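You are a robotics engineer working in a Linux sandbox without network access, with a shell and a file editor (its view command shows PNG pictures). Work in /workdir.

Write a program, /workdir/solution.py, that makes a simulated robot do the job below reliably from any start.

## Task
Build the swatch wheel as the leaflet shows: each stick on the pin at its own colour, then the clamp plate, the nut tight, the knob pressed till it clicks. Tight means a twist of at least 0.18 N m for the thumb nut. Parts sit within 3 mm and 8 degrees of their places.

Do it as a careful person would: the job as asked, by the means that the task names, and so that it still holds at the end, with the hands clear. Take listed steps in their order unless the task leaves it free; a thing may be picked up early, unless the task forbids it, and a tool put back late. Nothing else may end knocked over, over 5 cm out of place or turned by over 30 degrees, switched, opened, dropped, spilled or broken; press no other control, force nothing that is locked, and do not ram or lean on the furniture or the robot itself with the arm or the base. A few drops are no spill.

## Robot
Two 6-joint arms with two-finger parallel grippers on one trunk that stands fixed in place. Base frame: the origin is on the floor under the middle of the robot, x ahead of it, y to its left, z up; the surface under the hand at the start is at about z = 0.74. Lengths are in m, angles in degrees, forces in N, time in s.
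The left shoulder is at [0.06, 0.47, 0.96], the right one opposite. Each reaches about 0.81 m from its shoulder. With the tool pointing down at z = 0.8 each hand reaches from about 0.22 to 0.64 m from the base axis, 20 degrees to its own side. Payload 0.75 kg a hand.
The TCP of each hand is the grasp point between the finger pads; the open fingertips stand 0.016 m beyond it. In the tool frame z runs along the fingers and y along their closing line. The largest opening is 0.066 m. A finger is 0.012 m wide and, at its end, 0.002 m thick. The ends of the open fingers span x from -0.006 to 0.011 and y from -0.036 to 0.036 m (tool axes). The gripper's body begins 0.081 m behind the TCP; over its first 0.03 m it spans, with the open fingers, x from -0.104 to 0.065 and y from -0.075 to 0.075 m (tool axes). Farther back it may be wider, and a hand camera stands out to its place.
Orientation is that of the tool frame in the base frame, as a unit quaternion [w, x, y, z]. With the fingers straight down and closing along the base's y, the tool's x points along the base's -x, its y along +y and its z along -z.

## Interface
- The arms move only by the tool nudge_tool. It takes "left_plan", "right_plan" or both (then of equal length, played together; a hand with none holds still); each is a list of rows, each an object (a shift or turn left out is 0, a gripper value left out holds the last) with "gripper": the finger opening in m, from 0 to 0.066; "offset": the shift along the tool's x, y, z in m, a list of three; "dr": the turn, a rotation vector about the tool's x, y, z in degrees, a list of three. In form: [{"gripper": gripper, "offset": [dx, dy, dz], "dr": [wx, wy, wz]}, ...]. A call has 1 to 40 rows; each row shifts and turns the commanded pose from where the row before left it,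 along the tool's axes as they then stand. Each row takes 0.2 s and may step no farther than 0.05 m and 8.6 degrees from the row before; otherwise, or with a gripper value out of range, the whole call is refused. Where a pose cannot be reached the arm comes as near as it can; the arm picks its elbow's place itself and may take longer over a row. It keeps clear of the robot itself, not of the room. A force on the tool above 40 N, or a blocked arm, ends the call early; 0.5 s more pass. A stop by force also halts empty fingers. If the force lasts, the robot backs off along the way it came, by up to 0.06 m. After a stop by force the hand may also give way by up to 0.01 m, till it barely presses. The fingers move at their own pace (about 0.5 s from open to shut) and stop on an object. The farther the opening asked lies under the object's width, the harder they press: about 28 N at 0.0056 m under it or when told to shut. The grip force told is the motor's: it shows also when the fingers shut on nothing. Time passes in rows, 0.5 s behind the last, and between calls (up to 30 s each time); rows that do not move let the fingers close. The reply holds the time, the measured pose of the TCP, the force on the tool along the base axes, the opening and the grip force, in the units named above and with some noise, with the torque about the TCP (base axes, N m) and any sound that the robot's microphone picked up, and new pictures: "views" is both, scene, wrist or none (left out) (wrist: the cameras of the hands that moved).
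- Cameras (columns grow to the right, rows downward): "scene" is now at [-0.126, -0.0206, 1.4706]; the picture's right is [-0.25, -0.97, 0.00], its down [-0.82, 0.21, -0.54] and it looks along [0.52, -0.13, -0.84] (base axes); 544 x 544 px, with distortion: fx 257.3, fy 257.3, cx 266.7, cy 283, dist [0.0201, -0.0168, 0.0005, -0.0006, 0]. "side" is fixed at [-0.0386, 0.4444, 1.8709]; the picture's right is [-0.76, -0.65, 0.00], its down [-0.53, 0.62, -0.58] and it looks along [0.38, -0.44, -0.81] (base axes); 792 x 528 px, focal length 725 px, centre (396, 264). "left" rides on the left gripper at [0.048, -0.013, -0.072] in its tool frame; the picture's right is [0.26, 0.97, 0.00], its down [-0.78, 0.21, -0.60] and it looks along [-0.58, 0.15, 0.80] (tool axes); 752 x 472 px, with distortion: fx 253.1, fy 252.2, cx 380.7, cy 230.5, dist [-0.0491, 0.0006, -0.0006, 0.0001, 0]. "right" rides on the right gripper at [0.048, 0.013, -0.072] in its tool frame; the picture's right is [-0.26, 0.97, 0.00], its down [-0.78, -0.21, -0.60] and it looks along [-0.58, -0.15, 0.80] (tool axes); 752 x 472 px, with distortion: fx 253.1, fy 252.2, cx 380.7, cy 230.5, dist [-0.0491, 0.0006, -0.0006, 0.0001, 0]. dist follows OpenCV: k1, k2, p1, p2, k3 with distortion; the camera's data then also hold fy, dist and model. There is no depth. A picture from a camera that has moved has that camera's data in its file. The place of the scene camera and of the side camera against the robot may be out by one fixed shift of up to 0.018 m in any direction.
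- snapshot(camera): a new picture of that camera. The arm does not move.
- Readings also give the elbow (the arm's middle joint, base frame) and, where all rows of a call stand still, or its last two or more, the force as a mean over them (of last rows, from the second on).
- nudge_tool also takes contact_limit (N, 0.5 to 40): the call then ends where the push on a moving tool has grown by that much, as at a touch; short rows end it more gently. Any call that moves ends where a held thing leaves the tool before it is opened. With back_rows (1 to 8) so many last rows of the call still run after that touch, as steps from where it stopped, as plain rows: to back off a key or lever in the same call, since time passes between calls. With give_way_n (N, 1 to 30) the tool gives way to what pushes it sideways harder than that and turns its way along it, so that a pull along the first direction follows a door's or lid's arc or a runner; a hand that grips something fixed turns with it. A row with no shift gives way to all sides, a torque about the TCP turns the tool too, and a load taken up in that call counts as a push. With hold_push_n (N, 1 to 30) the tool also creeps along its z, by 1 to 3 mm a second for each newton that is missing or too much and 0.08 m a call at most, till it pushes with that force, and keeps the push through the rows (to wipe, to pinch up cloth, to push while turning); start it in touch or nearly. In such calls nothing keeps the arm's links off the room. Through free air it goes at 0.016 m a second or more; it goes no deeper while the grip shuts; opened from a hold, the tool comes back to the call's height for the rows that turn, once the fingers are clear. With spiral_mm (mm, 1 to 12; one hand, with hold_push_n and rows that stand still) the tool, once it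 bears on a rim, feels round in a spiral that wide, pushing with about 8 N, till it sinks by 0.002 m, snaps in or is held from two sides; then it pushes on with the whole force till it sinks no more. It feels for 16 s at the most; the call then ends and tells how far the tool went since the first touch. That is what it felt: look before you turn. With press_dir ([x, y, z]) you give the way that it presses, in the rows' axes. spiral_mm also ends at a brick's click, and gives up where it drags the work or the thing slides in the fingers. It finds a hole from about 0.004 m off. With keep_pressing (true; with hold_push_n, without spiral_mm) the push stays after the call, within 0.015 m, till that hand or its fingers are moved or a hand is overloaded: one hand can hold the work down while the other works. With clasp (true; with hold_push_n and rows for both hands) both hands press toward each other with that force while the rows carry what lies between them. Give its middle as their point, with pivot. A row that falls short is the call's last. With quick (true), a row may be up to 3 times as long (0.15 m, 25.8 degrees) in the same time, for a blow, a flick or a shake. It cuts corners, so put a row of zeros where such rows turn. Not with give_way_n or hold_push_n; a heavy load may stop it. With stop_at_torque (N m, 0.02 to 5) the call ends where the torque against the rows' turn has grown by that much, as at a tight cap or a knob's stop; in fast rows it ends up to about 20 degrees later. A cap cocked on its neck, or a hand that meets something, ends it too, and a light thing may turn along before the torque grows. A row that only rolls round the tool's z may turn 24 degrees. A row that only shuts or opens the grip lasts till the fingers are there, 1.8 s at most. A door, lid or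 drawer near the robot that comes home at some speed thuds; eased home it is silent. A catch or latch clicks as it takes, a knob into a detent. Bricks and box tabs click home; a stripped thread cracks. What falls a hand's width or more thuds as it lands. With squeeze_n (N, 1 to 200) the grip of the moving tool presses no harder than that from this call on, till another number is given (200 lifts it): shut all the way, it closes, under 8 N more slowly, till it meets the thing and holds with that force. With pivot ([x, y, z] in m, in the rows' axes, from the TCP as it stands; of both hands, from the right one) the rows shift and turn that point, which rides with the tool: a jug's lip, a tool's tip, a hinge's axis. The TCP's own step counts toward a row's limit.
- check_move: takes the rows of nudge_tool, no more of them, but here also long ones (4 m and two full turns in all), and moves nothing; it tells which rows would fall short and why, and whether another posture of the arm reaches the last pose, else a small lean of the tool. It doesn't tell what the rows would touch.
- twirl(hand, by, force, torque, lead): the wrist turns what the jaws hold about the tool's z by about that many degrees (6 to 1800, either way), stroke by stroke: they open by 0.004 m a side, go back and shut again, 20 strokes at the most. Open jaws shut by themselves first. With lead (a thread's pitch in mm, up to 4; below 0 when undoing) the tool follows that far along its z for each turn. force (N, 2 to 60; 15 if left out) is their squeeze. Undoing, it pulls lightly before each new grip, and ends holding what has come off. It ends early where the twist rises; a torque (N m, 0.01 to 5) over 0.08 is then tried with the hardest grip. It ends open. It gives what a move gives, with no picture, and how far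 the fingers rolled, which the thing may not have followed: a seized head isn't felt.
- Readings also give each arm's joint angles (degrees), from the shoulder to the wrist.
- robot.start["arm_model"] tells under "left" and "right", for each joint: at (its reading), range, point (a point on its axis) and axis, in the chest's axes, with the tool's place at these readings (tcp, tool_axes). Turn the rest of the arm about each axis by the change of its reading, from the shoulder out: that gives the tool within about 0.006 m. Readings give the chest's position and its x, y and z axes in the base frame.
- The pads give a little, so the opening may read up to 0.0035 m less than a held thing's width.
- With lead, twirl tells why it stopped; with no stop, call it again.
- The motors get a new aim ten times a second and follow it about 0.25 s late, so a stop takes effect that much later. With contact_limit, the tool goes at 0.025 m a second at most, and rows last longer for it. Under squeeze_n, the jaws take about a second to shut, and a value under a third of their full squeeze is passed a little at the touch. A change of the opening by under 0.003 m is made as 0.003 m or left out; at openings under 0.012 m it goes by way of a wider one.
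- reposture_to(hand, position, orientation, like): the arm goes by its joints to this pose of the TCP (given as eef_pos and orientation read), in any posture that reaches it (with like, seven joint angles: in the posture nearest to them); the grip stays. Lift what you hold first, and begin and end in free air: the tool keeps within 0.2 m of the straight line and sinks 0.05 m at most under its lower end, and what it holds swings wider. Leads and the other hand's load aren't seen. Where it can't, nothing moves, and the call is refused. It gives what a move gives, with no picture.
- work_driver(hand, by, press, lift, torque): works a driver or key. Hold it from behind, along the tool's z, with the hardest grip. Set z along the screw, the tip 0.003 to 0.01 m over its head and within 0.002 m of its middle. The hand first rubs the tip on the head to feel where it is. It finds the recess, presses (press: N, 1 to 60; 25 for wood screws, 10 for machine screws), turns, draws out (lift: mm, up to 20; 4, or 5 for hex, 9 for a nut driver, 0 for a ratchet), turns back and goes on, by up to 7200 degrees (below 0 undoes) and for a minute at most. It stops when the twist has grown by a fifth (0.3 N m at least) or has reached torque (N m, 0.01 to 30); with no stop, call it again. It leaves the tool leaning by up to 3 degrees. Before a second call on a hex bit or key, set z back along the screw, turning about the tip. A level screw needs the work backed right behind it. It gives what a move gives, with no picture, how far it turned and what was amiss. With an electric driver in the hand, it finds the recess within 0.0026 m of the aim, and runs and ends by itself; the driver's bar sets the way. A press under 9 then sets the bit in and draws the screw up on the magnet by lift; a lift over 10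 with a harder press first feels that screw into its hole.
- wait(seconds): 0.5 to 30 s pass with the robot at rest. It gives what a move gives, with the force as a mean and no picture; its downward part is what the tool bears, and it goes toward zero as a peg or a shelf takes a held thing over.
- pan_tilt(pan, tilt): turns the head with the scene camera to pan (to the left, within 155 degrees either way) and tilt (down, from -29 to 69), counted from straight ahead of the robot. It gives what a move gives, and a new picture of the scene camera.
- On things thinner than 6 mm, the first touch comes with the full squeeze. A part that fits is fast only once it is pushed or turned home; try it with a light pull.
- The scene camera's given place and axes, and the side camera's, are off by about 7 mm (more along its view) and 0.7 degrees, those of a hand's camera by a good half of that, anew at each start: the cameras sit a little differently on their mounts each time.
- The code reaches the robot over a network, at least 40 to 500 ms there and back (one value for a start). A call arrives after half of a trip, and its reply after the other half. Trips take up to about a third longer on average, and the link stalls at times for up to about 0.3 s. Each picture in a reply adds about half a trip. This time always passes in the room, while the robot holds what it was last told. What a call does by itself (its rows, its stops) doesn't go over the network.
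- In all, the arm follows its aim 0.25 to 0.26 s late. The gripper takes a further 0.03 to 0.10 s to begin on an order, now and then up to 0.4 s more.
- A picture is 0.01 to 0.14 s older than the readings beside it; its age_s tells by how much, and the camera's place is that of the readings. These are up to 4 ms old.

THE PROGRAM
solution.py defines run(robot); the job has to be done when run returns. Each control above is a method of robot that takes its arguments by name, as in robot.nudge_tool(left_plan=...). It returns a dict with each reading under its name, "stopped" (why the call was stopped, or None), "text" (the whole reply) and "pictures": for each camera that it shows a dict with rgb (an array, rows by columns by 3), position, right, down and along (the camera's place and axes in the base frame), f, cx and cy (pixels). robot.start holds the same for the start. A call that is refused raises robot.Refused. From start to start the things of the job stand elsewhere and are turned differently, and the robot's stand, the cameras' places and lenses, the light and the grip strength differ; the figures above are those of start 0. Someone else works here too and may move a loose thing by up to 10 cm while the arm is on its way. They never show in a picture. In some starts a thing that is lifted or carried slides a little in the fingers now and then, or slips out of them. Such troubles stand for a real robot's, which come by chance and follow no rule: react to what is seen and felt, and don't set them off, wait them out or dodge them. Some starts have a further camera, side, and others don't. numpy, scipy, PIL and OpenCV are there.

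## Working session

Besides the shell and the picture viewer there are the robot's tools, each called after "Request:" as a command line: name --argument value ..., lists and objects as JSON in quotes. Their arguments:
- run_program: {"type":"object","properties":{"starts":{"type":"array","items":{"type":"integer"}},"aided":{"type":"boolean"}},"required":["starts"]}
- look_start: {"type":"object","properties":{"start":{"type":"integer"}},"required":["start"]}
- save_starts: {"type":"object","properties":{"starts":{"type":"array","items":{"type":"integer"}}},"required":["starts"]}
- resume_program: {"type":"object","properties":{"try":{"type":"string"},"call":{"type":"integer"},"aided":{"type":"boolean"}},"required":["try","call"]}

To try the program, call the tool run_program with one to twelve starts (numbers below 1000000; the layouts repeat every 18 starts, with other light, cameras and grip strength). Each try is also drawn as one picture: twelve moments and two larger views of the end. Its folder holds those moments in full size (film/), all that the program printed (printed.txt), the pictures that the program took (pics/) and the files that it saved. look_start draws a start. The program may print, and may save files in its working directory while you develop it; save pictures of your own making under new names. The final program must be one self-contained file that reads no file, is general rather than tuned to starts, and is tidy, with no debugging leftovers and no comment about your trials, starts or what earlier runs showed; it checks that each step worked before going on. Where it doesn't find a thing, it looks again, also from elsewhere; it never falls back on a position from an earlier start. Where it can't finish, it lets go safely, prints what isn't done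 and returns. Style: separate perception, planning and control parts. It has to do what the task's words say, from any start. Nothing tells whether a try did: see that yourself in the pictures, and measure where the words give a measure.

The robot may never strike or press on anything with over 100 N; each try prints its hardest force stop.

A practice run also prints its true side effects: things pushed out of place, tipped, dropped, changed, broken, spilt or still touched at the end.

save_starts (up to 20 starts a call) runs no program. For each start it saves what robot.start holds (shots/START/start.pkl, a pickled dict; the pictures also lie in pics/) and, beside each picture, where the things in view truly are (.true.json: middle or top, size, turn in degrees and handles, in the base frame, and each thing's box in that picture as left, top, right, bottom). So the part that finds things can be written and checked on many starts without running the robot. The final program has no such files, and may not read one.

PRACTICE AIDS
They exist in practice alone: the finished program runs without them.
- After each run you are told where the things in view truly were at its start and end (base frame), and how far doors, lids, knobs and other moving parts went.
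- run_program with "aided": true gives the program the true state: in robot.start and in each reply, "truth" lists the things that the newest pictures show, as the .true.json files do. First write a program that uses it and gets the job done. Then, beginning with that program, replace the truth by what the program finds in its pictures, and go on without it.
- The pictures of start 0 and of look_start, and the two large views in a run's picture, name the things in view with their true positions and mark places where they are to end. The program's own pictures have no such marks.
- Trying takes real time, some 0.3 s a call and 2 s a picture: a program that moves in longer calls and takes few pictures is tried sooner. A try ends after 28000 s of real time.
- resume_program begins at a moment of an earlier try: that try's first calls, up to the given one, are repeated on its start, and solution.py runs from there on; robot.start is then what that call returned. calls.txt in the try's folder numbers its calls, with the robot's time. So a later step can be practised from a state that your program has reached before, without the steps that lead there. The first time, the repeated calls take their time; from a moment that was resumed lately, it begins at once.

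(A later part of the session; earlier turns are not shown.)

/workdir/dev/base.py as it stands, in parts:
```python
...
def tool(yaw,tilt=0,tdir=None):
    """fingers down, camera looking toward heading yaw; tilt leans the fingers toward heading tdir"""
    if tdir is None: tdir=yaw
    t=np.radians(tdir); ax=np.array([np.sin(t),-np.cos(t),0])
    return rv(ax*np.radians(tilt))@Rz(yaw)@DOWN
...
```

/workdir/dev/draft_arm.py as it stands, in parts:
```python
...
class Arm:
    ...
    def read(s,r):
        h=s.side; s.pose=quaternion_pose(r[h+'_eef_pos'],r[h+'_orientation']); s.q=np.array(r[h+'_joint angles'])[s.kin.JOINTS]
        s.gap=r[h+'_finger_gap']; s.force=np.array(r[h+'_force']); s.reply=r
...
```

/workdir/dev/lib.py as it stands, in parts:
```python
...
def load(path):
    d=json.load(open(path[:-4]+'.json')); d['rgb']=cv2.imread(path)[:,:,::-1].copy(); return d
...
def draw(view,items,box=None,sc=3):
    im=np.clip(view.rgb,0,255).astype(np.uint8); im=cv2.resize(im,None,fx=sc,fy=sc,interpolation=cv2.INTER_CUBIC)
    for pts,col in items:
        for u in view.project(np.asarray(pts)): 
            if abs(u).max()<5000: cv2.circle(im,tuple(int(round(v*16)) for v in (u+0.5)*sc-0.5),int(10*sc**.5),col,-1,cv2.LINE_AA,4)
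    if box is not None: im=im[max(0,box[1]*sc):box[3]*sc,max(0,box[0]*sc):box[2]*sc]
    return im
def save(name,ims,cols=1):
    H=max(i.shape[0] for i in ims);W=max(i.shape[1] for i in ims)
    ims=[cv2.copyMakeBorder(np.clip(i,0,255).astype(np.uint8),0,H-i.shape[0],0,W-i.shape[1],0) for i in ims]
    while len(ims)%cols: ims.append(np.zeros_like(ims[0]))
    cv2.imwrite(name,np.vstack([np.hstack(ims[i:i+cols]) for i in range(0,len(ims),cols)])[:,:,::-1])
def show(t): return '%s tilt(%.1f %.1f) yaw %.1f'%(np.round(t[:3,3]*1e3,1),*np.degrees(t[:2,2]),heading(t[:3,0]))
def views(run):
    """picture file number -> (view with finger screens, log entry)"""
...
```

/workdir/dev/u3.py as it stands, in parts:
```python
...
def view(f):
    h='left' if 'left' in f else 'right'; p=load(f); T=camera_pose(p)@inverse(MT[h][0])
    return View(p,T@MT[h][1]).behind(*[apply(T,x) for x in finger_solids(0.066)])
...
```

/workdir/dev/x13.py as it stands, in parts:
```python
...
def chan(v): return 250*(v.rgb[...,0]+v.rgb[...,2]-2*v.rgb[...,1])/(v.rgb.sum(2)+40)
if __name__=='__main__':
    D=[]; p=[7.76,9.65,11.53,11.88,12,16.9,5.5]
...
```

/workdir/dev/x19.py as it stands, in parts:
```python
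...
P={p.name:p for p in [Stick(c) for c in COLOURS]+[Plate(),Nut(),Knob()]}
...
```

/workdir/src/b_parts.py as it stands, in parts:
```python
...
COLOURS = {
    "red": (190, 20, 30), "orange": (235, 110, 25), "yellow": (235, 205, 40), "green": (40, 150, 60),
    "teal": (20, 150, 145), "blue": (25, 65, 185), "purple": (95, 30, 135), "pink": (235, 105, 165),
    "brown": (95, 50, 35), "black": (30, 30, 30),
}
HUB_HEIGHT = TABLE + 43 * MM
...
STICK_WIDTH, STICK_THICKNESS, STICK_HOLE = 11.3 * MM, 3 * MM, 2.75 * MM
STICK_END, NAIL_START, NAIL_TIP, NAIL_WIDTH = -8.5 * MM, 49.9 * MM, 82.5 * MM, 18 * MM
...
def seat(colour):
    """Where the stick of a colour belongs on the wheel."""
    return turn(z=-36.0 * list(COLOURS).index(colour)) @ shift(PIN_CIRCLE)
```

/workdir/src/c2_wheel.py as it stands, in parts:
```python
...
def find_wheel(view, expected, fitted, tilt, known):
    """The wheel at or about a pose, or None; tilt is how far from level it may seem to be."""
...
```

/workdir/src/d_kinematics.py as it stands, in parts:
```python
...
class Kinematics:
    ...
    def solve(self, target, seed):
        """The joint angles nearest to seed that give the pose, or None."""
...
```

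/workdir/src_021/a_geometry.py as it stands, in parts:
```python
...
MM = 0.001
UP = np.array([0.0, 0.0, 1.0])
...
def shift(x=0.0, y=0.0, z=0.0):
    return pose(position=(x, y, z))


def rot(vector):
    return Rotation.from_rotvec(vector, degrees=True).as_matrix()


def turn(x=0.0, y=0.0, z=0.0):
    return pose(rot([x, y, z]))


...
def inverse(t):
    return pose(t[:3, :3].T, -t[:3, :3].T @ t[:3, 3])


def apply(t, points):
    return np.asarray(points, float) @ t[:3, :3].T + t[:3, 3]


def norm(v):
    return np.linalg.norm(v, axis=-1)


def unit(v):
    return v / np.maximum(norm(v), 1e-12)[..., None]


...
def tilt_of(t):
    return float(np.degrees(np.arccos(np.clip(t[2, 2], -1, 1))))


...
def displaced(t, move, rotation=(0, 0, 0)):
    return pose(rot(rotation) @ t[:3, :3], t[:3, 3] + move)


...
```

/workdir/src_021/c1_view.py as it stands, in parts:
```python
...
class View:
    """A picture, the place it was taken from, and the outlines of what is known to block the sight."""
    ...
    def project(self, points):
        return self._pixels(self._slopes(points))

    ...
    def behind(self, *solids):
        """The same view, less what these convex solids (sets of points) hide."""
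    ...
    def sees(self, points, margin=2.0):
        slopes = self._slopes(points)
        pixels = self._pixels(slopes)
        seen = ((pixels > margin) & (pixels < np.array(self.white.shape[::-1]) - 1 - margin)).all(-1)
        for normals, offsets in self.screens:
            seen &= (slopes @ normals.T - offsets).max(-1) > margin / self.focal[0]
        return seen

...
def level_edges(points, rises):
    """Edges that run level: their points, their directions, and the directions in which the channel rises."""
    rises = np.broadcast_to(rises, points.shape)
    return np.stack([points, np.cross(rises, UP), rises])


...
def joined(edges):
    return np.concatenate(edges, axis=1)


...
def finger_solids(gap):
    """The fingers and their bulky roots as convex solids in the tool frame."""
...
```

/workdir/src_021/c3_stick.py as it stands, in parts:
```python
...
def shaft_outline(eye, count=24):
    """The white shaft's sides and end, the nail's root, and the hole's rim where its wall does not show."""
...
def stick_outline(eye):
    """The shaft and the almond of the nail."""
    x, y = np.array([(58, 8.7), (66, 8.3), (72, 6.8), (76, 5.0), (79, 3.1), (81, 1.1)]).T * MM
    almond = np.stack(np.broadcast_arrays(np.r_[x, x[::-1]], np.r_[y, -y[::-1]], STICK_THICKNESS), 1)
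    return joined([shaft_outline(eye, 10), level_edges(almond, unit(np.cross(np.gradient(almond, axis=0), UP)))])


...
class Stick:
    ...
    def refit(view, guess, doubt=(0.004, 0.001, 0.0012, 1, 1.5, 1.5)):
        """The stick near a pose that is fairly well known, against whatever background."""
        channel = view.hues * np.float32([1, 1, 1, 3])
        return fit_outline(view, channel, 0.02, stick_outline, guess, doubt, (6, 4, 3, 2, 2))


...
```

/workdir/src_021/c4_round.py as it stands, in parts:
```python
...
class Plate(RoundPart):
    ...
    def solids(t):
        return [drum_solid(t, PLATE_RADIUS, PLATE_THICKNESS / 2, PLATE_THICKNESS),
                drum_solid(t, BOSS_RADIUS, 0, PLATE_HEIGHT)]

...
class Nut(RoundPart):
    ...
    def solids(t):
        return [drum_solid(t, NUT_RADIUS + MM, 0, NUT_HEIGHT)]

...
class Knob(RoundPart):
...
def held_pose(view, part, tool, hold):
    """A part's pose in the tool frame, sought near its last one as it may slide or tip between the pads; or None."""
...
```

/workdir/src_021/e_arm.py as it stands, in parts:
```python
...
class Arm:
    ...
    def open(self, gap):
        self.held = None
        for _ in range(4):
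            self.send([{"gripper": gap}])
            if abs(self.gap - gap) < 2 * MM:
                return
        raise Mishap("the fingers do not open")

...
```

```bash
cd /workdir && cat > dev/x26.py <<'P'
exec(open('/workdir/dev/lib.py').read())
for run,n,k in [('023_start20',237,4),('023_start20',404,9),('023_start26',289,7),('023_start28',227,4),('023_start33',266,6),('023_start39',407,9),('021_start15',546,0)]:
    L=pickle.load(open('runs/%s/log.pkl'%run,'rb')); print(run,k)
    for e in L:
        if n-11<=e['n']<=n+1:
            T=e['r'].get('truth',[]); w=[t for t in T if 'wheel base' in t['name']]
            if not w: continue
            w=w[0]
            for t in T:
                if t['name']!='swatch stick': continue
                d=np.array(t['centre'])-w['centre']
                if np.hypot(*d[:2])>0.09 or int(round((w['yaw']+90-t['yaw'])/36))%10!=k: continue
                rel=inverse(e['wheel']@seat(list(COLOURS)[k]))@e['pose']@e['hold']
                print('  ',e['n'],e['name'][:4],'tilt',t['tilt'],'r %.0f'%(np.hypot(*d[:2])*1e3),t['centre'][2],t['foot_top_z'],'| est',show(rel),'g%.1f'%(e['gap']*1e3),'Fz',e['r'].get(e['side']+'_force',[0,0,0])[2])
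P
python3 dev/x26.py
```

```text
023_start20 4
   226 snap tilt 3 r 68 0.79 [0.785, 0.796] | est [ 0.6 -0.1  3. ] tilt(0.0 0.1) yaw -0.1 g9.9 Fz 0
   227 nudg tilt 3 r 69 0.795 [0.79, 0.801] | est [ 2.  -1.8  8.9] tilt(1.2 -0.1) yaw 0.8 g9.9 Fz -6.1
   228 nudg tilt 2 r 66 0.799 [0.794, 0.803] | est [-0.4 -0.9 11.1] tilt(-0.2 -0.2) yaw 0.0 g9.9 Fz 4.4
   229 nudg tilt 2 r 68 0.798 [0.793, 0.802] | est [ 0.3 -0.3 10.2] tilt(0.1 -0.0) yaw 0.0 g9.9 Fz 3.2
   230 nudg tilt 2 r 66 0.793 [0.788, 0.798] | est [-0.3 -0.7  5.8] tilt(0.1 0.1) yaw -0.0 g9.9 Fz 3.3
   231 nudg tilt 2 r 66 0.792 [0.787, 0.797] | est [-0.6 -0.7  4.5] tilt(0.3 0.2) yaw -0.1 g9.9 Fz 8.2
   232 nudg tilt 5 r 66 0.79 [0.783, 0.797] | est [-0.8 -1.   3.3] tilt(0.4 0.2) yaw -0.1 g9.9 Fz 8.6
   233 snap tilt 5 r 66 0.79 [0.783, 0.797] | est [-0.8 -1.   3.3] tilt(0.4 0.2) yaw -0.1 g9.9 Fz 0
   234 nudg tilt 9 r 66 0.788 [0.778, 0.798] | est [-0.9 -1.4  1.2] tilt(0.3 0.1) yaw 0.6 g10.3 Fz 7.0
   235 nudg tilt 9 r 66 0.788 [0.778, 0.798] | est [-1.  -1.4  1.2] tilt(0.3 0.1) yaw 0.6 g10.3 Fz 9.8
   236 nudg tilt 9 r 66 0.788 [0.778, 0.798] | est [-1.2 -1.4 -1. ] tilt(0.2 0.2) yaw 0.5 g10.6 Fz 9.7
   237 nudg tilt 9 r 66 0.788 [0.778, 0.798] | est [-0.9 -3.3 -1.1] tilt(0.3 0.4) yaw 0.5 g20.1 Fz 10.1
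   238 nudg tilt 9 r 66 0.788 [0.778, 0.798] | est [ 0.2 -2.1 33.7] tilt(0.5 0.3) yaw 0.7 g20.5 Fz -6.6
023_start20 9
   393 repo tilt 2 r 67 0.868 [0.864, 0.873] | est [-0.6 -0.  84.9] tilt(0.0 -0.2) yaw -0.0 g9.9 Fz 2.9
   394 snap tilt 2 r 67 0.868 [0.864, 0.873] | est [-0.6 -0.  84.9] tilt(0.0 -0.2) yaw -0.0 g9.9 Fz 0
   395 nudg tilt 2 r 68 0.796 [0.791, 0.801] | est [0.2 0.  9.4] tilt(0.1 -0.1) yaw -0.1 g9.9 Fz 3.5
   396 snap tilt 2 r 68 0.796 [0.791, 0.801] | est [0.2 0.  9.4] tilt(0.1 -0.1) yaw -0.1 g9.9 Fz 0
   397 nudg tilt 2 r 67 0.798 [0.793, 0.803] | est [-0.9 -0.7 10. ] tilt(-0.0 -0.1) yaw 0.2 g9.9 Fz 2.7
   398 nudg tilt 2 r 68 0.799 [0.794, 0.804] | est [ 0.1 -0.1 11.3] tilt(-0.2 -0.1) yaw -0.0 g9.9 Fz 3.2
   399 nudg tilt 2 r 67 0.792 [0.787, 0.797] | est [-0.6 -0.5  3.9] tilt(-0.2 0.0) yaw -0.0 g9.9 Fz 4.2
   400 nudg tilt 3 r 67 0.791 [0.785, 0.797] | est [-0.8 -0.4  3.5] tilt(-0.2 0.0) yaw -0.0 g9.9 Fz 7.2
   401 nudg tilt 4 r 67 0.791 [0.784, 0.797] | est [-0.8 -0.5  3.1] tilt(-0.2 0.2) yaw 0.1 g9.9 Fz 14.6
   402 snap tilt 4 r 67 0.791 [0.784, 0.797] | est [-0.8 -0.5  3.1] tilt(-0.2 0.2) yaw 0.1 g9.9 Fz 0
   403 nudg tilt 9 r 67 0.788 [0.778, 0.798] | est [ 0.4  0.5 -2.6] tilt(-0.4 0.3) yaw 0.1 g10.6 Fz 5.0
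   404 nudg tilt 9 r 67 0.788 [0.778, 0.798] | est [ 0.3  1.2 -5. ] tilt(-0.5 0.1) yaw 0.1 g20.5 Fz 2.8
   405 nudg tilt 9 r 67 0.788 [0.778, 0.798] | est [ 0.   2.7 26.5] tilt(-0.5 -0.1) yaw -0.0 g20.5 Fz -5.7
023_start26 7
   278 snap tilt 5 r 68 0.865 [0.858, 0.872] | est [-1.1  0.5 82.6] tilt(0.1 -0.3) yaw -0.2 g10.0 Fz 0
   279 nudg tilt 4 r 67 0.798 [0.792, 0.805] | est [ 0.3  0.6 11.7] tilt(0.1 -0.1) yaw -0.2 g10.0 Fz 3.7
   280 snap tilt 4 r 67 0.798 [0.792, 0.805] | est [ 0.3  0.6 11.7] tilt(0.1 -0.1) yaw -0.2 g10.0 Fz 0
   281 nudg tilt 4 r 68 0.797 [0.791, 0.803] | est [-0.2  0.5 10.4] tilt(0.1 0.0) yaw 0.3 g10.0 Fz 3.5
   282 nudg tilt 4 r 68 0.792 [0.786, 0.798] | est [-0.3  0.3  5.4] tilt(0.1 0.1) yaw 0.3 g10.0 Fz 3.1
   283 nudg tilt 4 r 68 0.791 [0.785, 0.797] | est [-0.7  0.3  4.2] tilt(0.3 0.1) yaw 0.3 g10.0 Fz 5.8
   284 nudg tilt 6 r 67 0.79 [0.782, 0.797] | est [-0.9 -0.2  3.5] tilt(0.5 0.3) yaw 0.3 g10.0 Fz 9.4
   285 snap tilt 6 r 67 0.79 [0.782, 0.797] | est [-0.9 -0.2  3.5] tilt(0.5 0.3) yaw 0.3 g10.0 Fz 0
   286 nudg tilt 9 r 67 0.788 [0.778, 0.798] | est [-1.2  1.2  2.2] tilt(1.0 0.5) yaw -0.5 g10.5 Fz 6.8
   287 nudg tilt 9 r 67 0.788 [0.778, 0.798] | est [-1.2  1.2  2.2] tilt(1.0 0.5) yaw -0.5 g10.5 Fz 10.9
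   288 nudg tilt 9 r 67 0.788 [0.778, 0.798] | est [-1.4  1.1 -0.6] tilt(1.0 0.5) yaw -0.5 g10.5 Fz 10.3
   289 nudg tilt 9 r 68 0.788 [0.778, 0.798] | est [-1.1  1.5 -0.8] tilt(0.9 0.4) yaw -0.5 g20.5 Fz -0.1
   290 nudg tilt 9 r 68 0.788 [0.778, 0.798] | est [-1.8  2.  33.1] tilt(0.9 0.3) yaw -0.5 g20.5 Fz -6.1
023_start28 4
   216 snap tilt 7 r 66 0.864 [0.855, 0.874] | est [-1.3  0.  76.6] tilt(-0.2 -0.0) yaw 0.2 g9.9 Fz 0
   217 nudg tilt 8 r 65 0.8 [0.791, 0.809] | est [-0.5 -0.4 11.4] tilt(0.1 0.1) yaw 0.0 g9.9 Fz 3.8
   218 snap tilt 8 r 65 0.8 [0.791, 0.809] | est [-0.5 -0.4 11.4] tilt(0.1 0.1) yaw 0.0 g9.9 Fz 0
   219 nudg tilt 8 r 66 0.801 [0.791, 0.81] | est [-0.3 -0.  11.9] tilt(-0.2 0.2) yaw 0.1 g9.9 Fz 3.3
   220 nudg tilt 8 r 67 0.793 [0.784, 0.803] | est [ 0.  -0.3  4. ] tilt(-0.3 0.3) yaw -0.0 g9.9 Fz 3.0
   221 nudg tilt 8 r 67 0.79 [0.781, 0.8] | est [ 0.1 -0.1  1. ] tilt(-0.3 0.3) yaw -0.0 g9.9 Fz 2.7
   222 snap tilt 8 r 67 0.79 [0.781, 0.8] | est [ 0.1 -0.1  1. ] tilt(-0.3 0.3) yaw -0.0 g9.9 Fz 0
   223 nudg tilt 8 r 67 0.79 [0.781, 0.8] | est [-0.9  0.   2.4] tilt(-1.0 0.2) yaw 0.2 g10.4 Fz 3.2
   224 nudg tilt 8 r 67 0.788 [0.779, 0.798] | est [-0.9  0.4  0.7] tilt(-1.0 0.2) yaw 0.2 g10.4 Fz 5.2
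   225 nudg tilt 9 r 67 0.788 [0.778, 0.798] | est [-0.8 -0.   0.4] tilt(-1.0 0.3) yaw 0.0 g10.4 Fz 6.1
   226 nudg tilt 9 r 67 0.788 [0.778, 0.798] | est [-0.9 -0.1  0.4] tilt(-1.0 0.3) yaw 0.0 g10.4 Fz 8.7
   227 nudg tilt 9 r 67 0.788 [0.778, 0.798] | est [-0.4  0.9 -4.3] tilt(-0.8 -0.1) yaw 0.0 g20.3 Fz 3.7
   228 nudg tilt 9 r 67 0.788 [0.778, 0.798] | est [ 1.4  1.  30. ] tilt(-1.1 -0.3) yaw 0.0 g20.6 Fz -5.8
023_start33 6
   255 nudg tilt 4 r 68 0.797 [0.791, 0.804] | est [ 0.  -0.4 10.7] tilt(-0.1 -0.1) yaw 0.1 g9.9 Fz 3.5
   256 nudg tilt 4 r 68 0.791 [0.784, 0.797] | est [ 0.  -0.5  4.1] tilt(-0.2 -0.3) yaw 0.1 g9.9 Fz 2.9
   257 nudg tilt 4 r 69 0.788 [0.781, 0.794] | est [ 1.  -0.6  1.2] tilt(-0.2 -0.3) yaw 0.1 g9.9 Fz 3.1
   258 snap tilt 4 r 69 0.788 [0.781, 0.794] | est [ 1.  -0.6  1.2] tilt(-0.2 -0.3) yaw 0.1 g9.9 Fz 0
   259 nudg tilt 4 r 70 0.801 [0.795, 0.807] | est [ 4.6 -2.3 10. ] tilt(-2.1 -0.1) yaw 0.6 g9.9 Fz -5.5
   260 nudg tilt 6 r 64 0.799 [0.79, 0.807] | est [-2.  -0.3  9.4] tilt(-0.0 0.1) yaw -0.2 g9.9 Fz 4.4
   261 nudg tilt 6 r 66 0.799 [0.792, 0.807] | est [0.3 0.1 9.8] tilt(-0.2 0.0) yaw -0.0 g9.9 Fz 1.4
   262 nudg tilt 6 r 66 0.795 [0.787, 0.803] | est [0.2 0.4 5.6] tilt(-0.3 -0.1) yaw -0.2 g9.9 Fz 2.7
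   263 nudg tilt 6 r 66 0.791 [0.783, 0.799] | est [ 0.1 -0.1  1.9] tilt(-0.2 0.0) yaw -0.2 g9.9 Fz 3.4
   264 snap tilt 6 r 66 0.791 [0.783, 0.799] | est [ 0.1 -0.1  1.9] tilt(-0.2 0.0) yaw -0.2 g9.9 Fz 0
   265 nudg tilt 6 r 67 0.789 [0.781, 0.798] | est [ 1.3 -0.6 -0.4] tilt(-0.1 0.1) yaw -0.3 g10.5 Fz 4.9
   266 nudg tilt 9 r 68 0.788 [0.778, 0.798] | est [ 2.3  0.7 -1.5] tilt(-0.3 -0.1) yaw -0.3 g20.4 Fz 2.9
   267 nudg tilt 9 r 68 0.788 [0.778, 0.798] | est [ 2.3 -0.7 31.1] tilt(-0.4 -0.1) yaw -0.2 g20.4 Fz -6.1
023_start39 9
   396 nudg tilt 18 r 66 0.807 [0.792, 0.822] | est [0.8 1.5 8.2] tilt(-7.7 -1.0) yaw -0.7 g7.2 Fz -6.0
   397 nudg tilt 12 r 68 0.807 [0.798, 0.816] | est [ 0.5 -0.2 13.2] tilt(-0.3 0.2) yaw -0.0 g7.2 Fz 3.0
   398 nudg tilt 12 r 67 0.807 [0.798, 0.816] | est [-0.1 -0.9 13.4] tilt(-0.2 0.2) yaw 0.1 g7.2 Fz 4.2
   399 nudg tilt 12 r 67 0.806 [0.797, 0.815] | est [-0.1  0.  12.2] tilt(-0.2 0.2) yaw -0.0 g7.2 Fz 4.5
   400 nudg tilt 12 r 66 0.804 [0.795, 0.813] | est [-0.9 -0.1 10.6] tilt(0.1 -0.1) yaw -0.2 g7.2 Fz 2.0
   401 nudg tilt 12 r 66 0.799 [0.79, 0.808] | est [-1.5 -0.2  5.3] tilt(0.2 -0.2) yaw -0.1 g7.2 Fz 2.8
   402 nudg tilt 12 r 66 0.796 [0.787, 0.805] | est [-0.7 -0.7  2.4] tilt(0.1 -0.1) yaw -0.2 g7.2 Fz 3.9
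   403 snap tilt 12 r 66 0.796 [0.787, 0.805] | est [-0.7 -0.7  2.4] tilt(0.1 -0.1) yaw -0.2 g7.2 Fz 0
   404 nudg tilt 12 r 66 0.796 [0.787, 0.804] | est [-0.6 -1.4  2.4] tilt(-0.7 0.3) yaw -0.4 g7.6 Fz 3.7
   405 nudg tilt 11 r 66 0.795 [0.788, 0.803] | est [-0.6 -1.7  2.1] tilt(-0.8 0.4) yaw -0.3 g7.6 Fz 7.5
   406 nudg tilt 11 r 67 0.795 [0.787, 0.803] | est [-0.2 -1.9  2. ] tilt(-0.9 0.4) yaw -0.4 g7.6 Fz 10.8
   407 nudg tilt 8 r 68 0.787 [0.778, 0.797] | est [ 0.3 -0.2  1.9] tilt(-0.9 0.3) yaw -0.4 g19.8 Fz 13.5
   408 nudg tilt 8 r 68 0.787 [0.778, 0.797] | est [-1.1 -0.2 33.6] tilt(-0.5 -0.0) yaw -0.6 g20.5 Fz -5.8
021_start15 0
   535 nudg tilt 4 r 69 0.795 [0.788, 0.802] | est [ 0.2 -1.1  8.2] tilt(0.1 0.0) yaw 0.1 g9.7 Fz 2.4
   536 snap tilt 4 r 69 0.795 [0.788, 0.802] | est [ 0.2 -1.1  8.2] tilt(0.1 0.0) yaw 0.1 g9.7 Fz 0
   537 nudg tilt 4 r 67 0.798 [0.791, 0.804] | est [-0.1  0.  10.2] tilt(0.2 -0.1) yaw -0.1 g9.7 Fz 2.4
   538 nudg tilt 4 r 66 0.791 [0.784, 0.797] | est [-0.9 -0.4  3.3] tilt(0.5 0.1) yaw 0.0 g9.7 Fz 3.4
   539 nudg tilt 4 r 67 0.791 [0.784, 0.797] | est [-0.4 -0.   3.2] tilt(0.3 0.0) yaw -0.0 g9.7 Fz 7.2
   540 nudg tilt 6 r 68 0.79 [0.782, 0.797] | est [-0.3  0.1  2.4] tilt(0.2 -0.0) yaw -0.1 g9.7 Fz 7.7
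   541 snap tilt 6 r 68 0.789 [0.782, 0.797] | est [-0.3  0.1  2.4] tilt(0.2 -0.0) yaw -0.1 g9.7 Fz 0
   542 nudg tilt 9 r 68 0.788 [0.778, 0.798] | est [0.5 0.1 0.6] tilt(1.3 -0.2) yaw 0.1 g10.4 Fz 3.0
   543 nudg tilt 9 r 68 0.788 [0.778, 0.798] | est [0.5 0.1 0.6] tilt(1.3 -0.2) yaw 0.1 g10.4 Fz 3.8
   544 nudg tilt 9 r 68 0.788 [0.778, 0.798] | est [0.4 0.1 0.6] tilt(1.3 -0.2) yaw 0.1 g10.4 Fz 4.3
   545 nudg tilt 9 r 68 0.788 [0.778, 0.798] | est [0.5 0.  0.5] tilt(1.3 -0.2) yaw 0.1 g10.4 Fz 9.1
   546 nudg tilt 9 r 68 0.788 [0.778, 0.798] | est [-0.  -0.1 -2.1] tilt(1.4 -0.2) yaw 0.3 g20.5 Fz 2.8
   547 nudg tilt 9 r 68 0.788 [0.778, 0.798] | est [-1.4 -0.6 26.3] tilt(1.6 -0.2) yaw 0.6 g20.5 Fz -5.0
```

```bash
cd /workdir && cat > dev/x27.py <<'P'
exec(open('/workdir/dev/lib.py').read())
ims=[]
for run,n,col in [('023_start28',222,'teal'),('023_start39',403,'black'),('023_start33',264,'purple'),('023_start20',233,'teal'),('023_start26',285,'pink'),('023_start26',280,'pink')]:
    V=views('runs/'+run); S=Stick(col)
    for k,(f,e) in V.src.items():
        if e['n']==n:
            v=V[k]; tool=e['pose']; h=held_pose(v,S,tool,e['hold']); f=S.refit(v,tool@h)
            print(run,n,show(h),'%.2f'%f.support,f.count,np.round(f.doubt*[1e3,1e3,1e3,1,1,1],2))
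            o=lambda t:(lambda p:p[v.sees(p)])(apply(t,stick_outline(apply(inverse(t),v.eye))[0]))
            c=v.project(apply(tool@h,[[0.025,0,0]]))[0].astype(int)
            ims.append(draw(v,[(o(f.pose),(0,255,0))],sc=3,box=(c[0]-70,c[1]-90,c[0]+70,c[1]+110)))
save('v/a.png',ims,3)
P
python3 dev/x27.py
```

```text
023_start28 222 [25.5 -1.5 16.7] tilt(8.8 0.1) yaw 178.4 0.77 36 [0.1  0.14 0.62 0.96 0.59 0.23]
023_start39 403 [29.2  0.4  4.5] tilt(-4.2 0.5) yaw -179.7 0.71 30 [0.3  0.15 0.73 0.97 0.49 0.22]
023_start33 264 [23.5 -1.9 17.3] tilt(1.9 -0.3) yaw 179.2 0.67 30 [0.25 0.21 0.81 0.96 0.68 0.27]
023_start20 233 [28.8 -1.   6. ] tilt(-9.3 -0.1) yaw 179.3 0.70 32 [0.24 0.15 0.64 0.93 0.48 0.23]
023_start26 285 [27.3  1.  12.4] tilt(-1.2 0.2) yaw -178.9 0.75 36 [0.18 0.15 0.8  0.95 0.74 0.21]
023_start26 280 [27.4  0.3 12.3] tilt(-0.5 0.0) yaw -179.7 0.85 41 [0.15 0.11 0.65 0.95 0.57 0.16]
```

View /workdir/v/a.png

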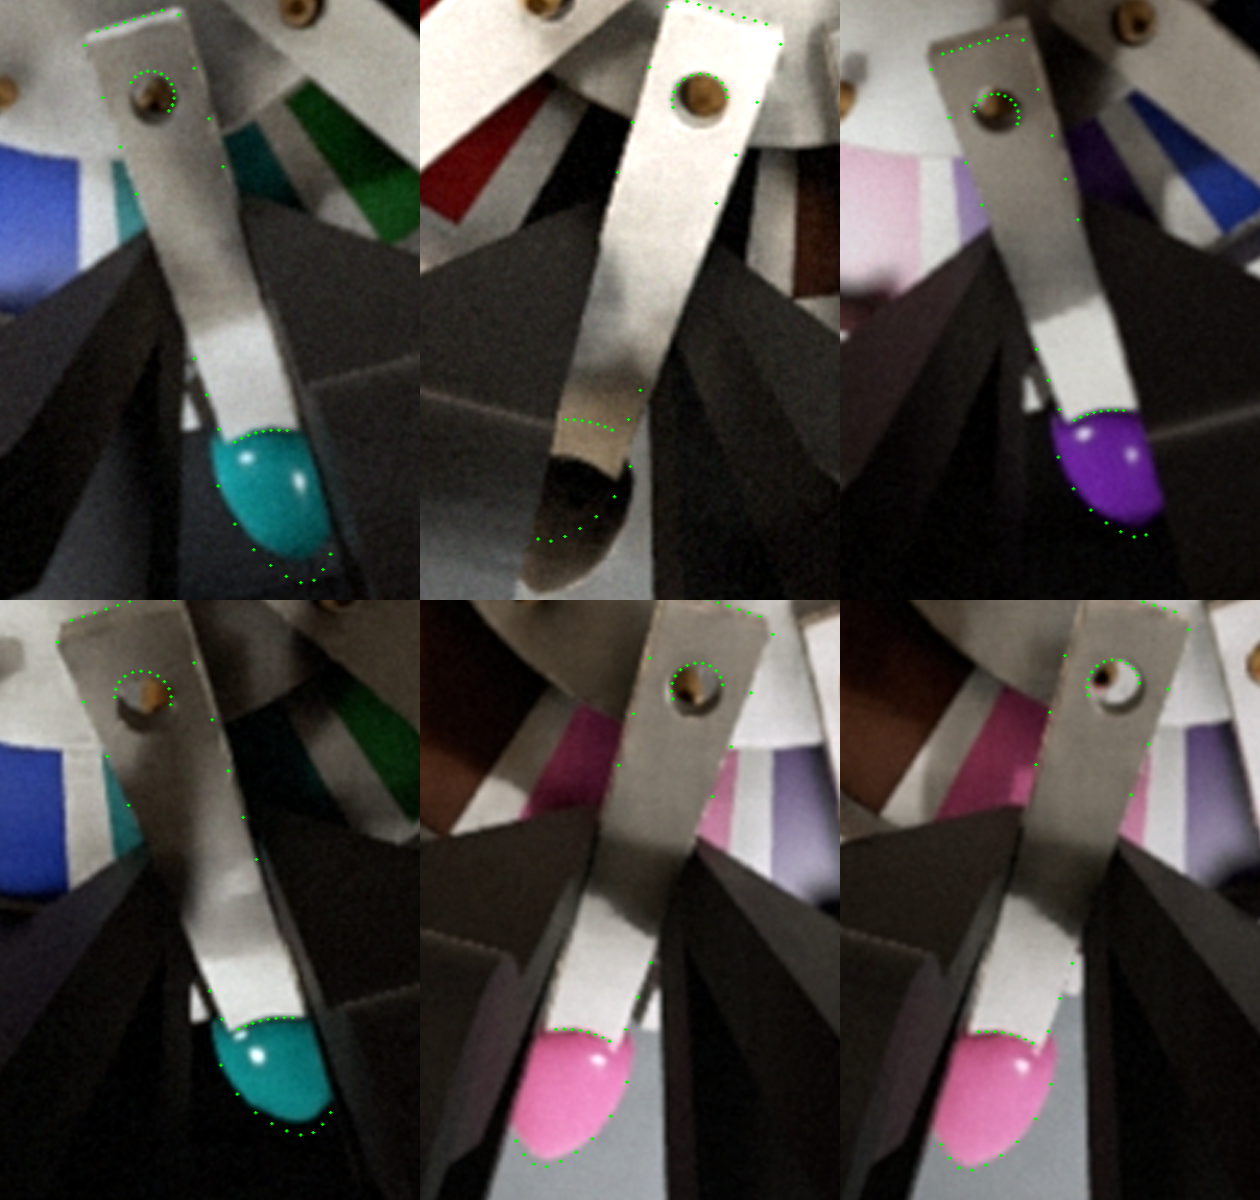

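```bash
cd /workdir && cp -r src src_023 && cat > dev/h1.py <<'P'
# builds the set of held-part views with their truth
exec(open('/workdir/dev/lib.py').read())
out=[]; P={c:Stick(c) for c in COLOURS}; P.update({p.name:p for p in (Plate(),Nut(),Knob())})
for run in sys.argv[2:]:
    V=views(run); seq=None; last=None
    for k,(f,e) in V.src.items():
        if not e['held']: last=None; continue
        if e['held']!=last: seq=dict(run=run,name=e['held'],hold=e['hold'],views=[]); out.append(seq); last=e['held']
        T=e['r'].get('truth',[]); W=[t for t in T if 'wheel base' in t['name']]; part=P[e['held']]
        est=e['pose']@e['hold']; mid=apply(est,(0.037,0,0.003) if e['held'] in COLOURS else (0,0,part.height/2))
        C=[t for t in T if t['name']==('swatch stick' if e['held'] in COLOURS else e['held'])]
        t=min(C,key=lambda t:norm(mid-t['centre'])) if C else None
        item=dict(file=f,n=e['n'],pose=e['pose'],mount=e['mount'],gain=e['gain'],gap=e['gap'],old=e['hold'],true=t,wheel=None)
        if W and t and norm((e['pose']-e['wheel'])[:2,3])<0.09:
            w=find_wheel(V[k].behind(*part.solids(est)),e['wheel'],e['fitted'],1.0,True); V.pop(k)
            if w is not None: item.update(wheel=w.pose,rel=np.array(t['centre'])-np.r_[W[0]['centre'][:2],HUB_HEIGHT],wyaw=W[0]['yaw'])
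        seq['views'].append(item)
pickle.dump(out,open(sys.argv[1],'wb')); print(len(out),sum(len(s['views']) for s in out))
P
ls -d runs/02[0-3]_* | tr '\n' ' '; (OMP_NUM_THREADS=1 python3 dev/h1.py /tmp/h_a.pkl runs/023_* &  OMP_NUM_THREADS=1 python3 dev/h1.py /tmp/h_b.pkl runs/021_* runs/020_*; wait)
```

```text
runs/020_start1 runs/020_start2 runs/020_start3 runs/020_start5 runs/020_start6 runs/020_start8 runs/021_start0 runs/021_start1 runs/021_start10 runs/021_start11 runs/021_start12 runs/021_start13 runs/021_start14 runs/021_start15 runs/021_start3 runs/021_start4 runs/021_start6 runs/021_start9 runs/022_start10 runs/023_start19 runs/023_start20 runs/023_start23 runs/023_start25 runs/023_start26 runs/023_start28 runs/023_start33 runs/023_start34 runs/023_start35 runs/023_start36 runs/023_start39 runs/023_start40 151 693
200 860
```

```bash
cd /workdir && mv /tmp/h_a.pkl /tmp/h_b.pkl dev/ && cat > dev/h2.py <<'P'
# h2.py kind [every] : replays held_pose on the logged views and compares with the truth
exec(open('/workdir/dev/lib.py').read())
import multiprocessing as mp
cv2.setNumThreads(1)
if os.path.exists('/workdir/dev/try.py') and os.environ.get('TRY'): exec(open('/workdir/dev/try.py').read())
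P={c:Stick(c) for c in COLOURS}; P.update({p.name:p for p in (Plate(),Nut(),Knob())})
def view_of(i): return View(load(i['file']),i['pose']@i['mount'],i['gain']).behind(*(apply(i['pose'],x) for x in finger_solids(i['gap'])))
def replay(s):
    part,hold,res=P[s['name']],s['hold'],[]
    for i in s['views'][:14]:
        v=view_of(i); t0=time.process_time(); h=held_pose(v,part,i['pose'],hold); t0=time.process_time()-t0; hold=hold if h is None else h
        r=dict(run=s['run'][5:],name=s['name'],n=i['n'],ok=h is not None,hold=hold,t=t0,err=None)
        if i['wheel'] is not None:
            rel=inverse(i['wheel'])@i['pose']@hold; mid=apply(rel,(0.037,0,0.003) if s['name'] in COLOURS else (0,0,part.height/2))
            e=mid-rot([0,0,-i['wyaw']-90])@i['rel']
            if s['name'] in COLOURS: e=e@seat(s['name'])[:3,:3]
            r.update(err=e*1e3,tilt=tilt_of(rel),true=i['true']['tilt'],pitch=np.degrees(rel[2,0]),high=i['rel'][2])
        res.append(r)
    return res
S=pickle.load(open('/workdir/dev/h_a.pkl','rb'))+pickle.load(open('/workdir/dev/h_b.pkl','rb'))
if __name__=='__main__':
    kind=sys.argv[1]; S=[s for s in S if (s['name'] in COLOURS if kind=='stick' else kind in s['name'])][::int(sys.argv[2]) if len(sys.argv)>2 else 1]
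    with mp.Pool(2) as p: R=sum(p.map(replay,S,4),[])
    pickle.dump(R,open('/tmp/h2.pkl','wb')); Q=[r for r in R if r['err'] is not None and r['high']<0.06+0.05*(kind!='stick')]
    d=np.array([r['tilt']-r['true'] for r in Q]); E=np.array([r['err'] for r in Q])
    print(len(R),'views',sum(not r['ok'] for r in R),'none; time %.2f'%np.mean([r['t'] for r in R]),len(Q),'tilt err mean %.2f rms %.2f >2.5: %d >4: %d'%(d.mean(),np.sqrt((d**2).mean()),(abs(d)>2.5).sum(),(abs(d)>4).sum()),'pos',E.mean(0).round(2),E.std(0).round(2),'>2.5mm',(norm(E-E.mean(0))>2.5).sum())
    for r in sorted(Q,key=lambda r:-abs(r['tilt']-r['true'])-norm(r['err']))[:int(os.environ.get('N',12))]: print(' ',r['run'],r['name'],r['n'],r['ok'],'tilt %.1f (%.1f) true %d'%(r['tilt'],r['pitch'],r['true']),r['err'].round(1),show(r['hold']))
P
export OMP_NUM_THREADS=1; time python3 dev/h2.py stick
```

```text
1156 views 5 none; time 0.14 600 tilt err mean -1.08 rms 2.53 >2.5: 79 >4: 50 pos [ 0.08 -0.04  0.57] [0.72 0.63 1.21] >2.5mm 41
  021_start15 purple 738 True tilt 28.7 (27.5) true 5 [-3.6  0.8  5.6] [24.7 -0.4 19.6] tilt(30.1 -0.4) yaw 179.1
  023_start39 black 395 True tilt 8.1 (8.1) true 18 [ 3.5  1.8 -7.7] [29.   0.6  4.9] tilt(-5.0 0.3) yaw 179.9
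  023_start39 black 403 True tilt 0.9 (0.8) true 12 [ 2.1  1.1 -6.7] [29.2  0.4  4.5] tilt(-4.2 0.5) yaw -179.7
  023_start39 black 381 True tilt 0.3 (-0.1) true 13 [ 1.3  1.9 -4.1] [27.8  0.8  8.1] tilt(5.1 0.4) yaw -179.7
  023_start39 black 389 True tilt 18.6 (-18.3) true 13 [-1.5  1.5 -8.9] [31.  -0.   1.3] tilt(-13.2 0.3) yaw 179.1
  023_start23 green 231 True tilt 0.3 (-0.2) true 10 [-0.7 -1.3  3.4] [27.4  1.  22.2] tilt(26.9 -0.4) yaw -177.2
  023_start26 pink 377 True tilt 0.4 (0.0) true 10 [ 3.3 -0.2 -1.2] [22.7  0.8  9.3] tilt(-1.7 -0.0) yaw -178.8
  023_start39 black 373 True tilt 2.1 (2.1) true 10 [ 2.4  1.3 -4. ] [27.6  1.   8.1] tilt(4.9 0.4) yaw -179.5
  023_start23 green 202 True tilt 0.3 (-0.2) true 10 [-0.5 -1.3  2.6] [27.5  1.1 22.4] tilt(26.6 -0.2) yaw -177.3
  023_start23 green 216 True tilt 0.7 (-0.6) true 10 [-1.1 -1.2  2. ] [27.4  1.1 22.3] tilt(26.3 -0.3) yaw -177.5
  023_start23 green 208 True tilt 0.5 (0.5) true 9 [-1.2 -0.9  2.8] [27.4  1.1 22.5] tilt(27.0 -0.2) yaw -177.3
  023_start28 teal 218 True tilt 0.2 (0.2) true 8 [ 2.5 -0.8 -2.7] [24.3 -1.6 17.4] tilt(8.0 0.1) yaw 178.6
real	1m58.046s
user	3m46.908s
sys	0m5.362s
```

```bash
cd /workdir && cat > dev/h3.py <<'P'
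__name__='x'; exec(open('/workdir/dev/h2.py').read())
def swung(t,eye,angle):
    ends=[(0,0,STICK_THICKNESS),(NAIL_START,0,STICK_THICKNESS)]; turned=t@turn(y=angle)
    across=[np.eye(3)-np.outer(r,r) for r in unit(apply(t,ends)-eye)]
    return displaced(turned,np.linalg.solve(sum(across),sum(a@(eye-p) for a,p in zip(across,apply(turned,ends)))))
rng=np.random.default_rng(int(sys.argv[1]))
items=[(s,i) for s in S if s['name'] in COLOURS for i in s['views'] if i['wheel'] is not None and i['rel'][2]<0.03]
for j in rng.permutation(len(items))[:24]:
    s,i=items[j]; v=view_of(i); t=Stick.refit(v,i['pose']@i['old']).pose; out=[]
    base=np.degrees((inverse(i['wheel'])@t)[2,0])
    for p in range(-10,7,2):
        f=Stick.refit(v,swung(t,v.eye,base-p),(0.002,0.001,0.002,1,0.2,1.5)); out.append(f.count)
    print(s['run'][5:],'%-7s'%s['name'],i['n'],'true %2d'%i['true']['tilt'],'old %5.1f'%base,np.array(out),'best',range(-10,7,2)[np.argmax(out)])
P
python3 dev/h3.py 1
```

```text
023_start35 pink    306 true  1 old   0.5 [25 25 30 28 34 42 40 36 28] best 0
023_start23 green   346 true  6 old   1.3 [33 34 37 39 35 43 41 38 37] best 0
023_start26 teal    195 true  1 old   0.4 [27 27 26 35 38 46 43 32 33] best 0
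023_start36 green   160 true  6 old   0.4 [34 34 38 40 41 40 35 37 37] best -2
023_start28 brown   325 true  1 old  -1.1 [26 27 26 32 30 30 38 35 31] best 2
020_start5 teal    236 true  7 old   7.7 [17 17 15 18 24 22 27 32 34] best 6
023_start35 brown   327 true  1 old  -0.6 [19 19 28 24 36 39 35 28 25] best 0
023_start33 pink    285 true  1 old   0.3 [23 26 29 27 30 32 39 37 38] best 2
021_start1 green   169 true  0 old  -0.1 [21 23 26 26 28 36 37 33 29] best 2
023_start36 brown   313 true  0 old  -0.1 [27 25 25 30 35 35 34 31 31] best -2
021_start13 pink    293 true  2 old  -0.5 [24 29 33 35 40 46 34 31 33] best 0
021_start3 green   164 true  1 old   0.5 [28 28 33 29 35 44 43 37 35] best 0
020_start5 purple  359 true  9 old   8.9 [13 16 16 21 21 18 23 21 22] best 2
023_start25 purple  247 true  1 old   0.3 [18 21 21 26 28 35 38 29 30] best 2
021_start15 orange  566 true  2 old  -0.3 [26 26 28 29 33 38 33 31 28] best 0
023_start23 green   396 true  7 old   0.6 [28 31 33 34 37 37 38 36 37] best 2
023_start39 black   389 true 13 old  -0.3 [22 29 31 35 30 25 25 32 28] best -4
023_start20 brown   363 true  0 old   0.2 [25 20 23 29 35 40 39 31 30] best 0
023_start23 green   360 true  8 old  -0.1 [31 37 39 40 41 41 39 35 31] best -2
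021_start14 teal    189 true  2 old  -0.9 [17 25 26 29 33 32 31 30 32] best -2
023_start33 brown   316 true  4 old  -2.5 [24 32 37 38 35 30 30 29 32] best -4
023_start39 red     88 true  1 old  -0.2 [20 22 25 36 36 37 39 36 27] best 2
023_start35 yellow  161 true  2 old   0.1 [26 22 30 28 34 42 36 31 34] best 0
023_start39 green   177 true  1 old  -0.1 [31 27 27 31 36 40 40 36 31] best 0
```

```bash
cd /workdir && export OMP_NUM_THREADS=1 && cat > dev/try.py <<'P'
def held_pose(view, part, tool, hold):
    fits=[part.refit(view, tool@shift(x*MM,0,z*MM)@hold,(0.004,0.001,0.003,1,0.05,1.5)) for x,z in((0,0),(3,0),(-3,0),(0,3),(0,-3))]
    return inverse(tool)@max(fits,key=lambda f:f.count).pose
P
TRY=1 N=0 python3 dev/h2.py stick; python3 - <<'P'
import pickle,numpy as np
R=pickle.load(open('/tmp/h2.pkl','rb')); seen=set(); F=[]
for r in R:
    if r['err'] is not None and r['high']<0.12 and (r['run'],r['name']) not in seen: seen.add((r['run'],r['name'])); F.append(r)
d=np.array([r['tilt']-r['true'] for r in F]); print(len(F),d.mean(),np.sqrt((d**2).mean()),np.histogram(d,np.arange(-10.5,11))[0])
for r in F:
    if abs(r['tilt']-r['true'])>2.5: print(r['run'],r['name'],r['n'],'%.1f'%r['pitch'],r['true'],r['err'].round(1),(r['hold'][:3,3]*1e3).round(1),'%.0f'%np.degrees(r['hold'][0,2]))
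P
```

```text
1156 views 0 none; time 0.12 600 tilt err mean -0.69 rms 2.64 >2.5: 90 >4: 64 pos [ 0.25 -0.04  0.36] [0.96 0.63 1.65] >2.5mm 64
264 -0.7934284693774447 1.4116110060643525 [ 0  0  0  1  0  2  3  9 53 92 73 27  4  0  0  0  0  0  0  0  0]
023_start26 pink 278 0.1 5 [ 1.7  0.7 -1.3] [26.8  0.7 14.2] 1
023_start28 red 100 0.2 4 [-0.4  2.3  1.8] [26.9 -0.4 11.1] 1
023_start33 yellow 140 -0.5 4 [0.7 0.2 1. ] [27.5 -0.4 10. ] 1
023_start33 purple 252 -0.6 5 [ 2.1 -0.3 -0.7] [25.9 -1.2 14.1] 1
023_start33 brown 314 0.1 4 [-0.3  2.6  4.4] [28.6  0.3  8.1] 1
023_start40 green 158 0.1 3 [-0.1 -1.3  0.6] [30.1  0.2  9.3] 2
021_start0 yellow 126 -0.5 5 [1.2 0.7 2.4] [28.7 -0.1  9.4] 0
021_start0 purple 241 -0.3 5 [ 0.1 -0.4  0.2] [26.7 -0.8 11.2] 1
021_start1 purple 268 0.5 4 [0.1 0.4 1.3] [29.8  0.1  5.8] 1
021_start15 purple 731 1.0 4 [ 0.9 -0.1  0.3] [27.4 -0.7  7.3] 2
021_start3 black 328 -0.2 3 [-0.9  0.6  0.4] [26.7  0.5  9. ] -2
020_start2 orange 95 -1.2 5 [ 1.7  0.5 -1. ] [26.8  0.2  7.8] 1
020_start2 teal 204 0.4 4 [-0.1  1.1  1. ] [27.5 -0.2  6.1] 1
020_start6 red 69 -1.1 4 [-4.1 -4.7  1.2] [28.2  0.1  9.1] 3
020_start8 pink 284 -0.6 8 [0.3 0.8 3.7] [27.   1.   8.3] 2
```

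```bash
cd /workdir && export OMP_NUM_THREADS=1 && cat > dev/try.py <<'P'
PAR=eval(os.environ.get('PAR','{}'))
def stick_outline(eye):
    x, y = np.array([(58, 8.7), (66, 8.3), (72, 6.8), (75, 5.5), (77.5, 4.1), (79.2, 3.0), (80.4, 1.8), (81.3, 0.6)]).T * MM
    almond = np.stack(np.broadcast_arrays(np.r_[x, x[::-1]], np.r_[y, -y[::-1]], STICK_THICKNESS), 1)
    return joined([shaft_outline(eye, 10), level_edges(almond, unit(np.cross(np.gradient(almond, axis=0), UP)))])
def swung(t,eye,angle):
    ends=[(0,0,STICK_THICKNESS),(NAIL_START,0,STICK_THICKNESS)]; turned=t@turn(y=angle)
    across=[np.eye(3)-np.outer(r,r) for r in unit(apply(t,ends)-eye)]
    return displaced(turned,np.linalg.solve(sum(across),sum(a@(eye-p) for a,p in zip(across,apply(turned,ends)))))
def held_pose(view, part, tool, hold):
    pads, best = shift(4 * MM, 0, 9 * MM), None
    doubt=(0.004, 0.001, PAR.get('z',0.0012), 1, PAR.get('p',1.5), 1.5)
    for sink, slide, pitch in [(0, 0, 0)] + [(sink, slide, pitch) for pitch in (0, 8, -8, 18, -18, 30, -30)
                                             for slide in (0, 4, -4) for sink in (0, 4)][1:]:
        slipped = shift(slide * MM, 0, sink * MM) @ pads @ turn(y=pitch) @ inverse(pads)
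        fit = part.refit(view, tool @ slipped @ hold,doubt)
        if best is None or fit.count > best.count + 3:
            best = fit
        if best.support > PAR.get('s',0.72):
            break
    first=best
    if best.support<0.88:
      for angle in (4,-4,8,-8,12,-12):
        fit=part.refit(view,swung(first.pose,view.eye,angle),doubt)
        if fit.count>max(best.count,first.count+PAR.get('m',2)): best=fit
    return inverse(tool) @ best.pose if best.count >= 14 and best.support > 0.55 else None
P
TRY=1 N=14 python3 dev/h2.py stick
```

```text
1156 views 3 none; time 0.22 600 tilt err mean 0.01 rms 3.81 >2.5: 57 >4: 38 pos [-0.03 -0.01  0.61] [0.87 0.63 1.78] >2.5mm 57
  023_start33 purple 381 True tilt 40.2 (37.0) true 6 [-0.3 -1.2 -0.4] [19.3 -0.6 29.9] tilt(35.4 -0.0) yaw 178.9
  021_start15 purple 786 True tilt 37.0 (34.5) true 6 [-3.8 -1.4 -1.3] [22.4 -0.4 28.2] tilt(34.2 0.1) yaw -179.7
  021_start15 purple 775 True tilt 35.6 (33.3) true 5 [-4.1  0.2 -0.6] [23.  -0.8 27.3] tilt(34.4 0.1) yaw 179.7
  021_start15 purple 764 True tilt 34.6 (32.5) true 4 [-4.   0.  -0.1] [23.6 -0.6 26.6] tilt(34.0 0.1) yaw 178.8
  023_start33 purple 379 True tilt 37.4 (34.8) true 8 [-0.2 -1.5 -1.2] [19.2 -0.6 30. ] tilt(34.9 -0.0) yaw -179.6
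  023_start33 purple 378 True tilt 37.4 (34.8) true 8 [-0.4 -1.1 -0.5] [19.3 -0.3 29.4] tilt(34.9 0.0) yaw -179.7
  023_start33 purple 386 True tilt 31.9 (30.3) true 6 [ 2.6 -1.1 -2.3] [20.  -0.5 27.9] tilt(28.6 -0.0) yaw 179.0
  023_start39 black 395 True tilt 6.3 (6.1) true 18 [  5.    2.  -11.7] [28.4  1.1  7.8] tilt(-6.9 -0.3) yaw -179.6
  023_start39 black 403 True tilt 10.5 (10.4) true 12 [  8.7   4.5 -19.1] [23.1  4.  23.7] tilt(5.4 -0.3) yaw -179.4
  021_start0 black 349 True tilt 16.0 (15.8) true 1 [1.3 1.4 2.3] [22.5  1.4 17.2] tilt(10.0 0.9) yaw 179.8
  023_start39 black 381 True tilt 0.8 (0.6) true 13 [ 1.7  2.1 -4.9] [27.3  0.9  9.3] tilt(5.8 0.0) yaw -179.7
  021_start15 purple 733 True tilt 9.7 (-9.6) true 5 [  1.8  -1.6 -12.7] [25.9 -2.6 14.1] tilt(-7.0 0.0) yaw 179.3
  023_start20 teal 233 True tilt 17.1 (16.9) true 5 [-1.6 -1.3 -2. ] [31.3 -1.  17.3] tilt(8.1 0.1) yaw -179.8
  020_start8 black 343 True tilt 12.6 (12.5) true 2 [ 0.4  1.3 -4. ] [26.3  2.9 20.1] tilt(14.4 0.5) yaw -176.5
```

```bash
cd /workdir && cat > dev/h4.py <<'P'
# h4.py run:n ... : draws the replayed holds
__name__='x'; exec(open('/workdir/dev/h2.py').read())
R=pickle.load(open('/tmp/h2.pkl','rb')); ims=[]
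for a in sys.argv[1:]:
    run,n=a.split(':'); n=int(n); r=[r for r in R if r['run']==run and r['n']==n][0]
    s,i=[(s,i) for s in S if s['run'][5:]==run for i in s['views'] if i['n']==n][0]; v=view_of(i); t=i['pose']@r['hold']; stick=s['name'] in COLOURS
    pts=apply(t,(stick_outline if stick else P[s['name']].outline)(apply(inverse(t),v.eye))[0]); c=v.project(apply(i['pose'],[[0.002,0,0.01]]))[0].astype(int)
    ims.append(draw(v,[(pts[v.sees(pts)],(0,255,0))],sc=2,box=(c[0]-70,c[1]-105,c[0]+70,c[1]+105)))
save('v/a.png',ims,5)
P
TRY=1 python3 dev/h4.py 023_start33:378 021_start15:764 023_start39:395 023_start39:381 021_start0:349 021_start15:733 023_start20:233 020_start8:343 023_start23:202 023_start33:376
```

```text
Traceback (most recent call last):
  File "/workdir/dev/h4.py", line 5, in <module>
    run,n=a.split(':'); n=int(n); r=[r for r in R if r['run']==run and r['n']==n][0]
                                    ~~~~~~~~~~~~~~~~~~~~~~~~~~~~~~~~~~~~~~~~~~~~~^^^
IndexError: list index out of range
```

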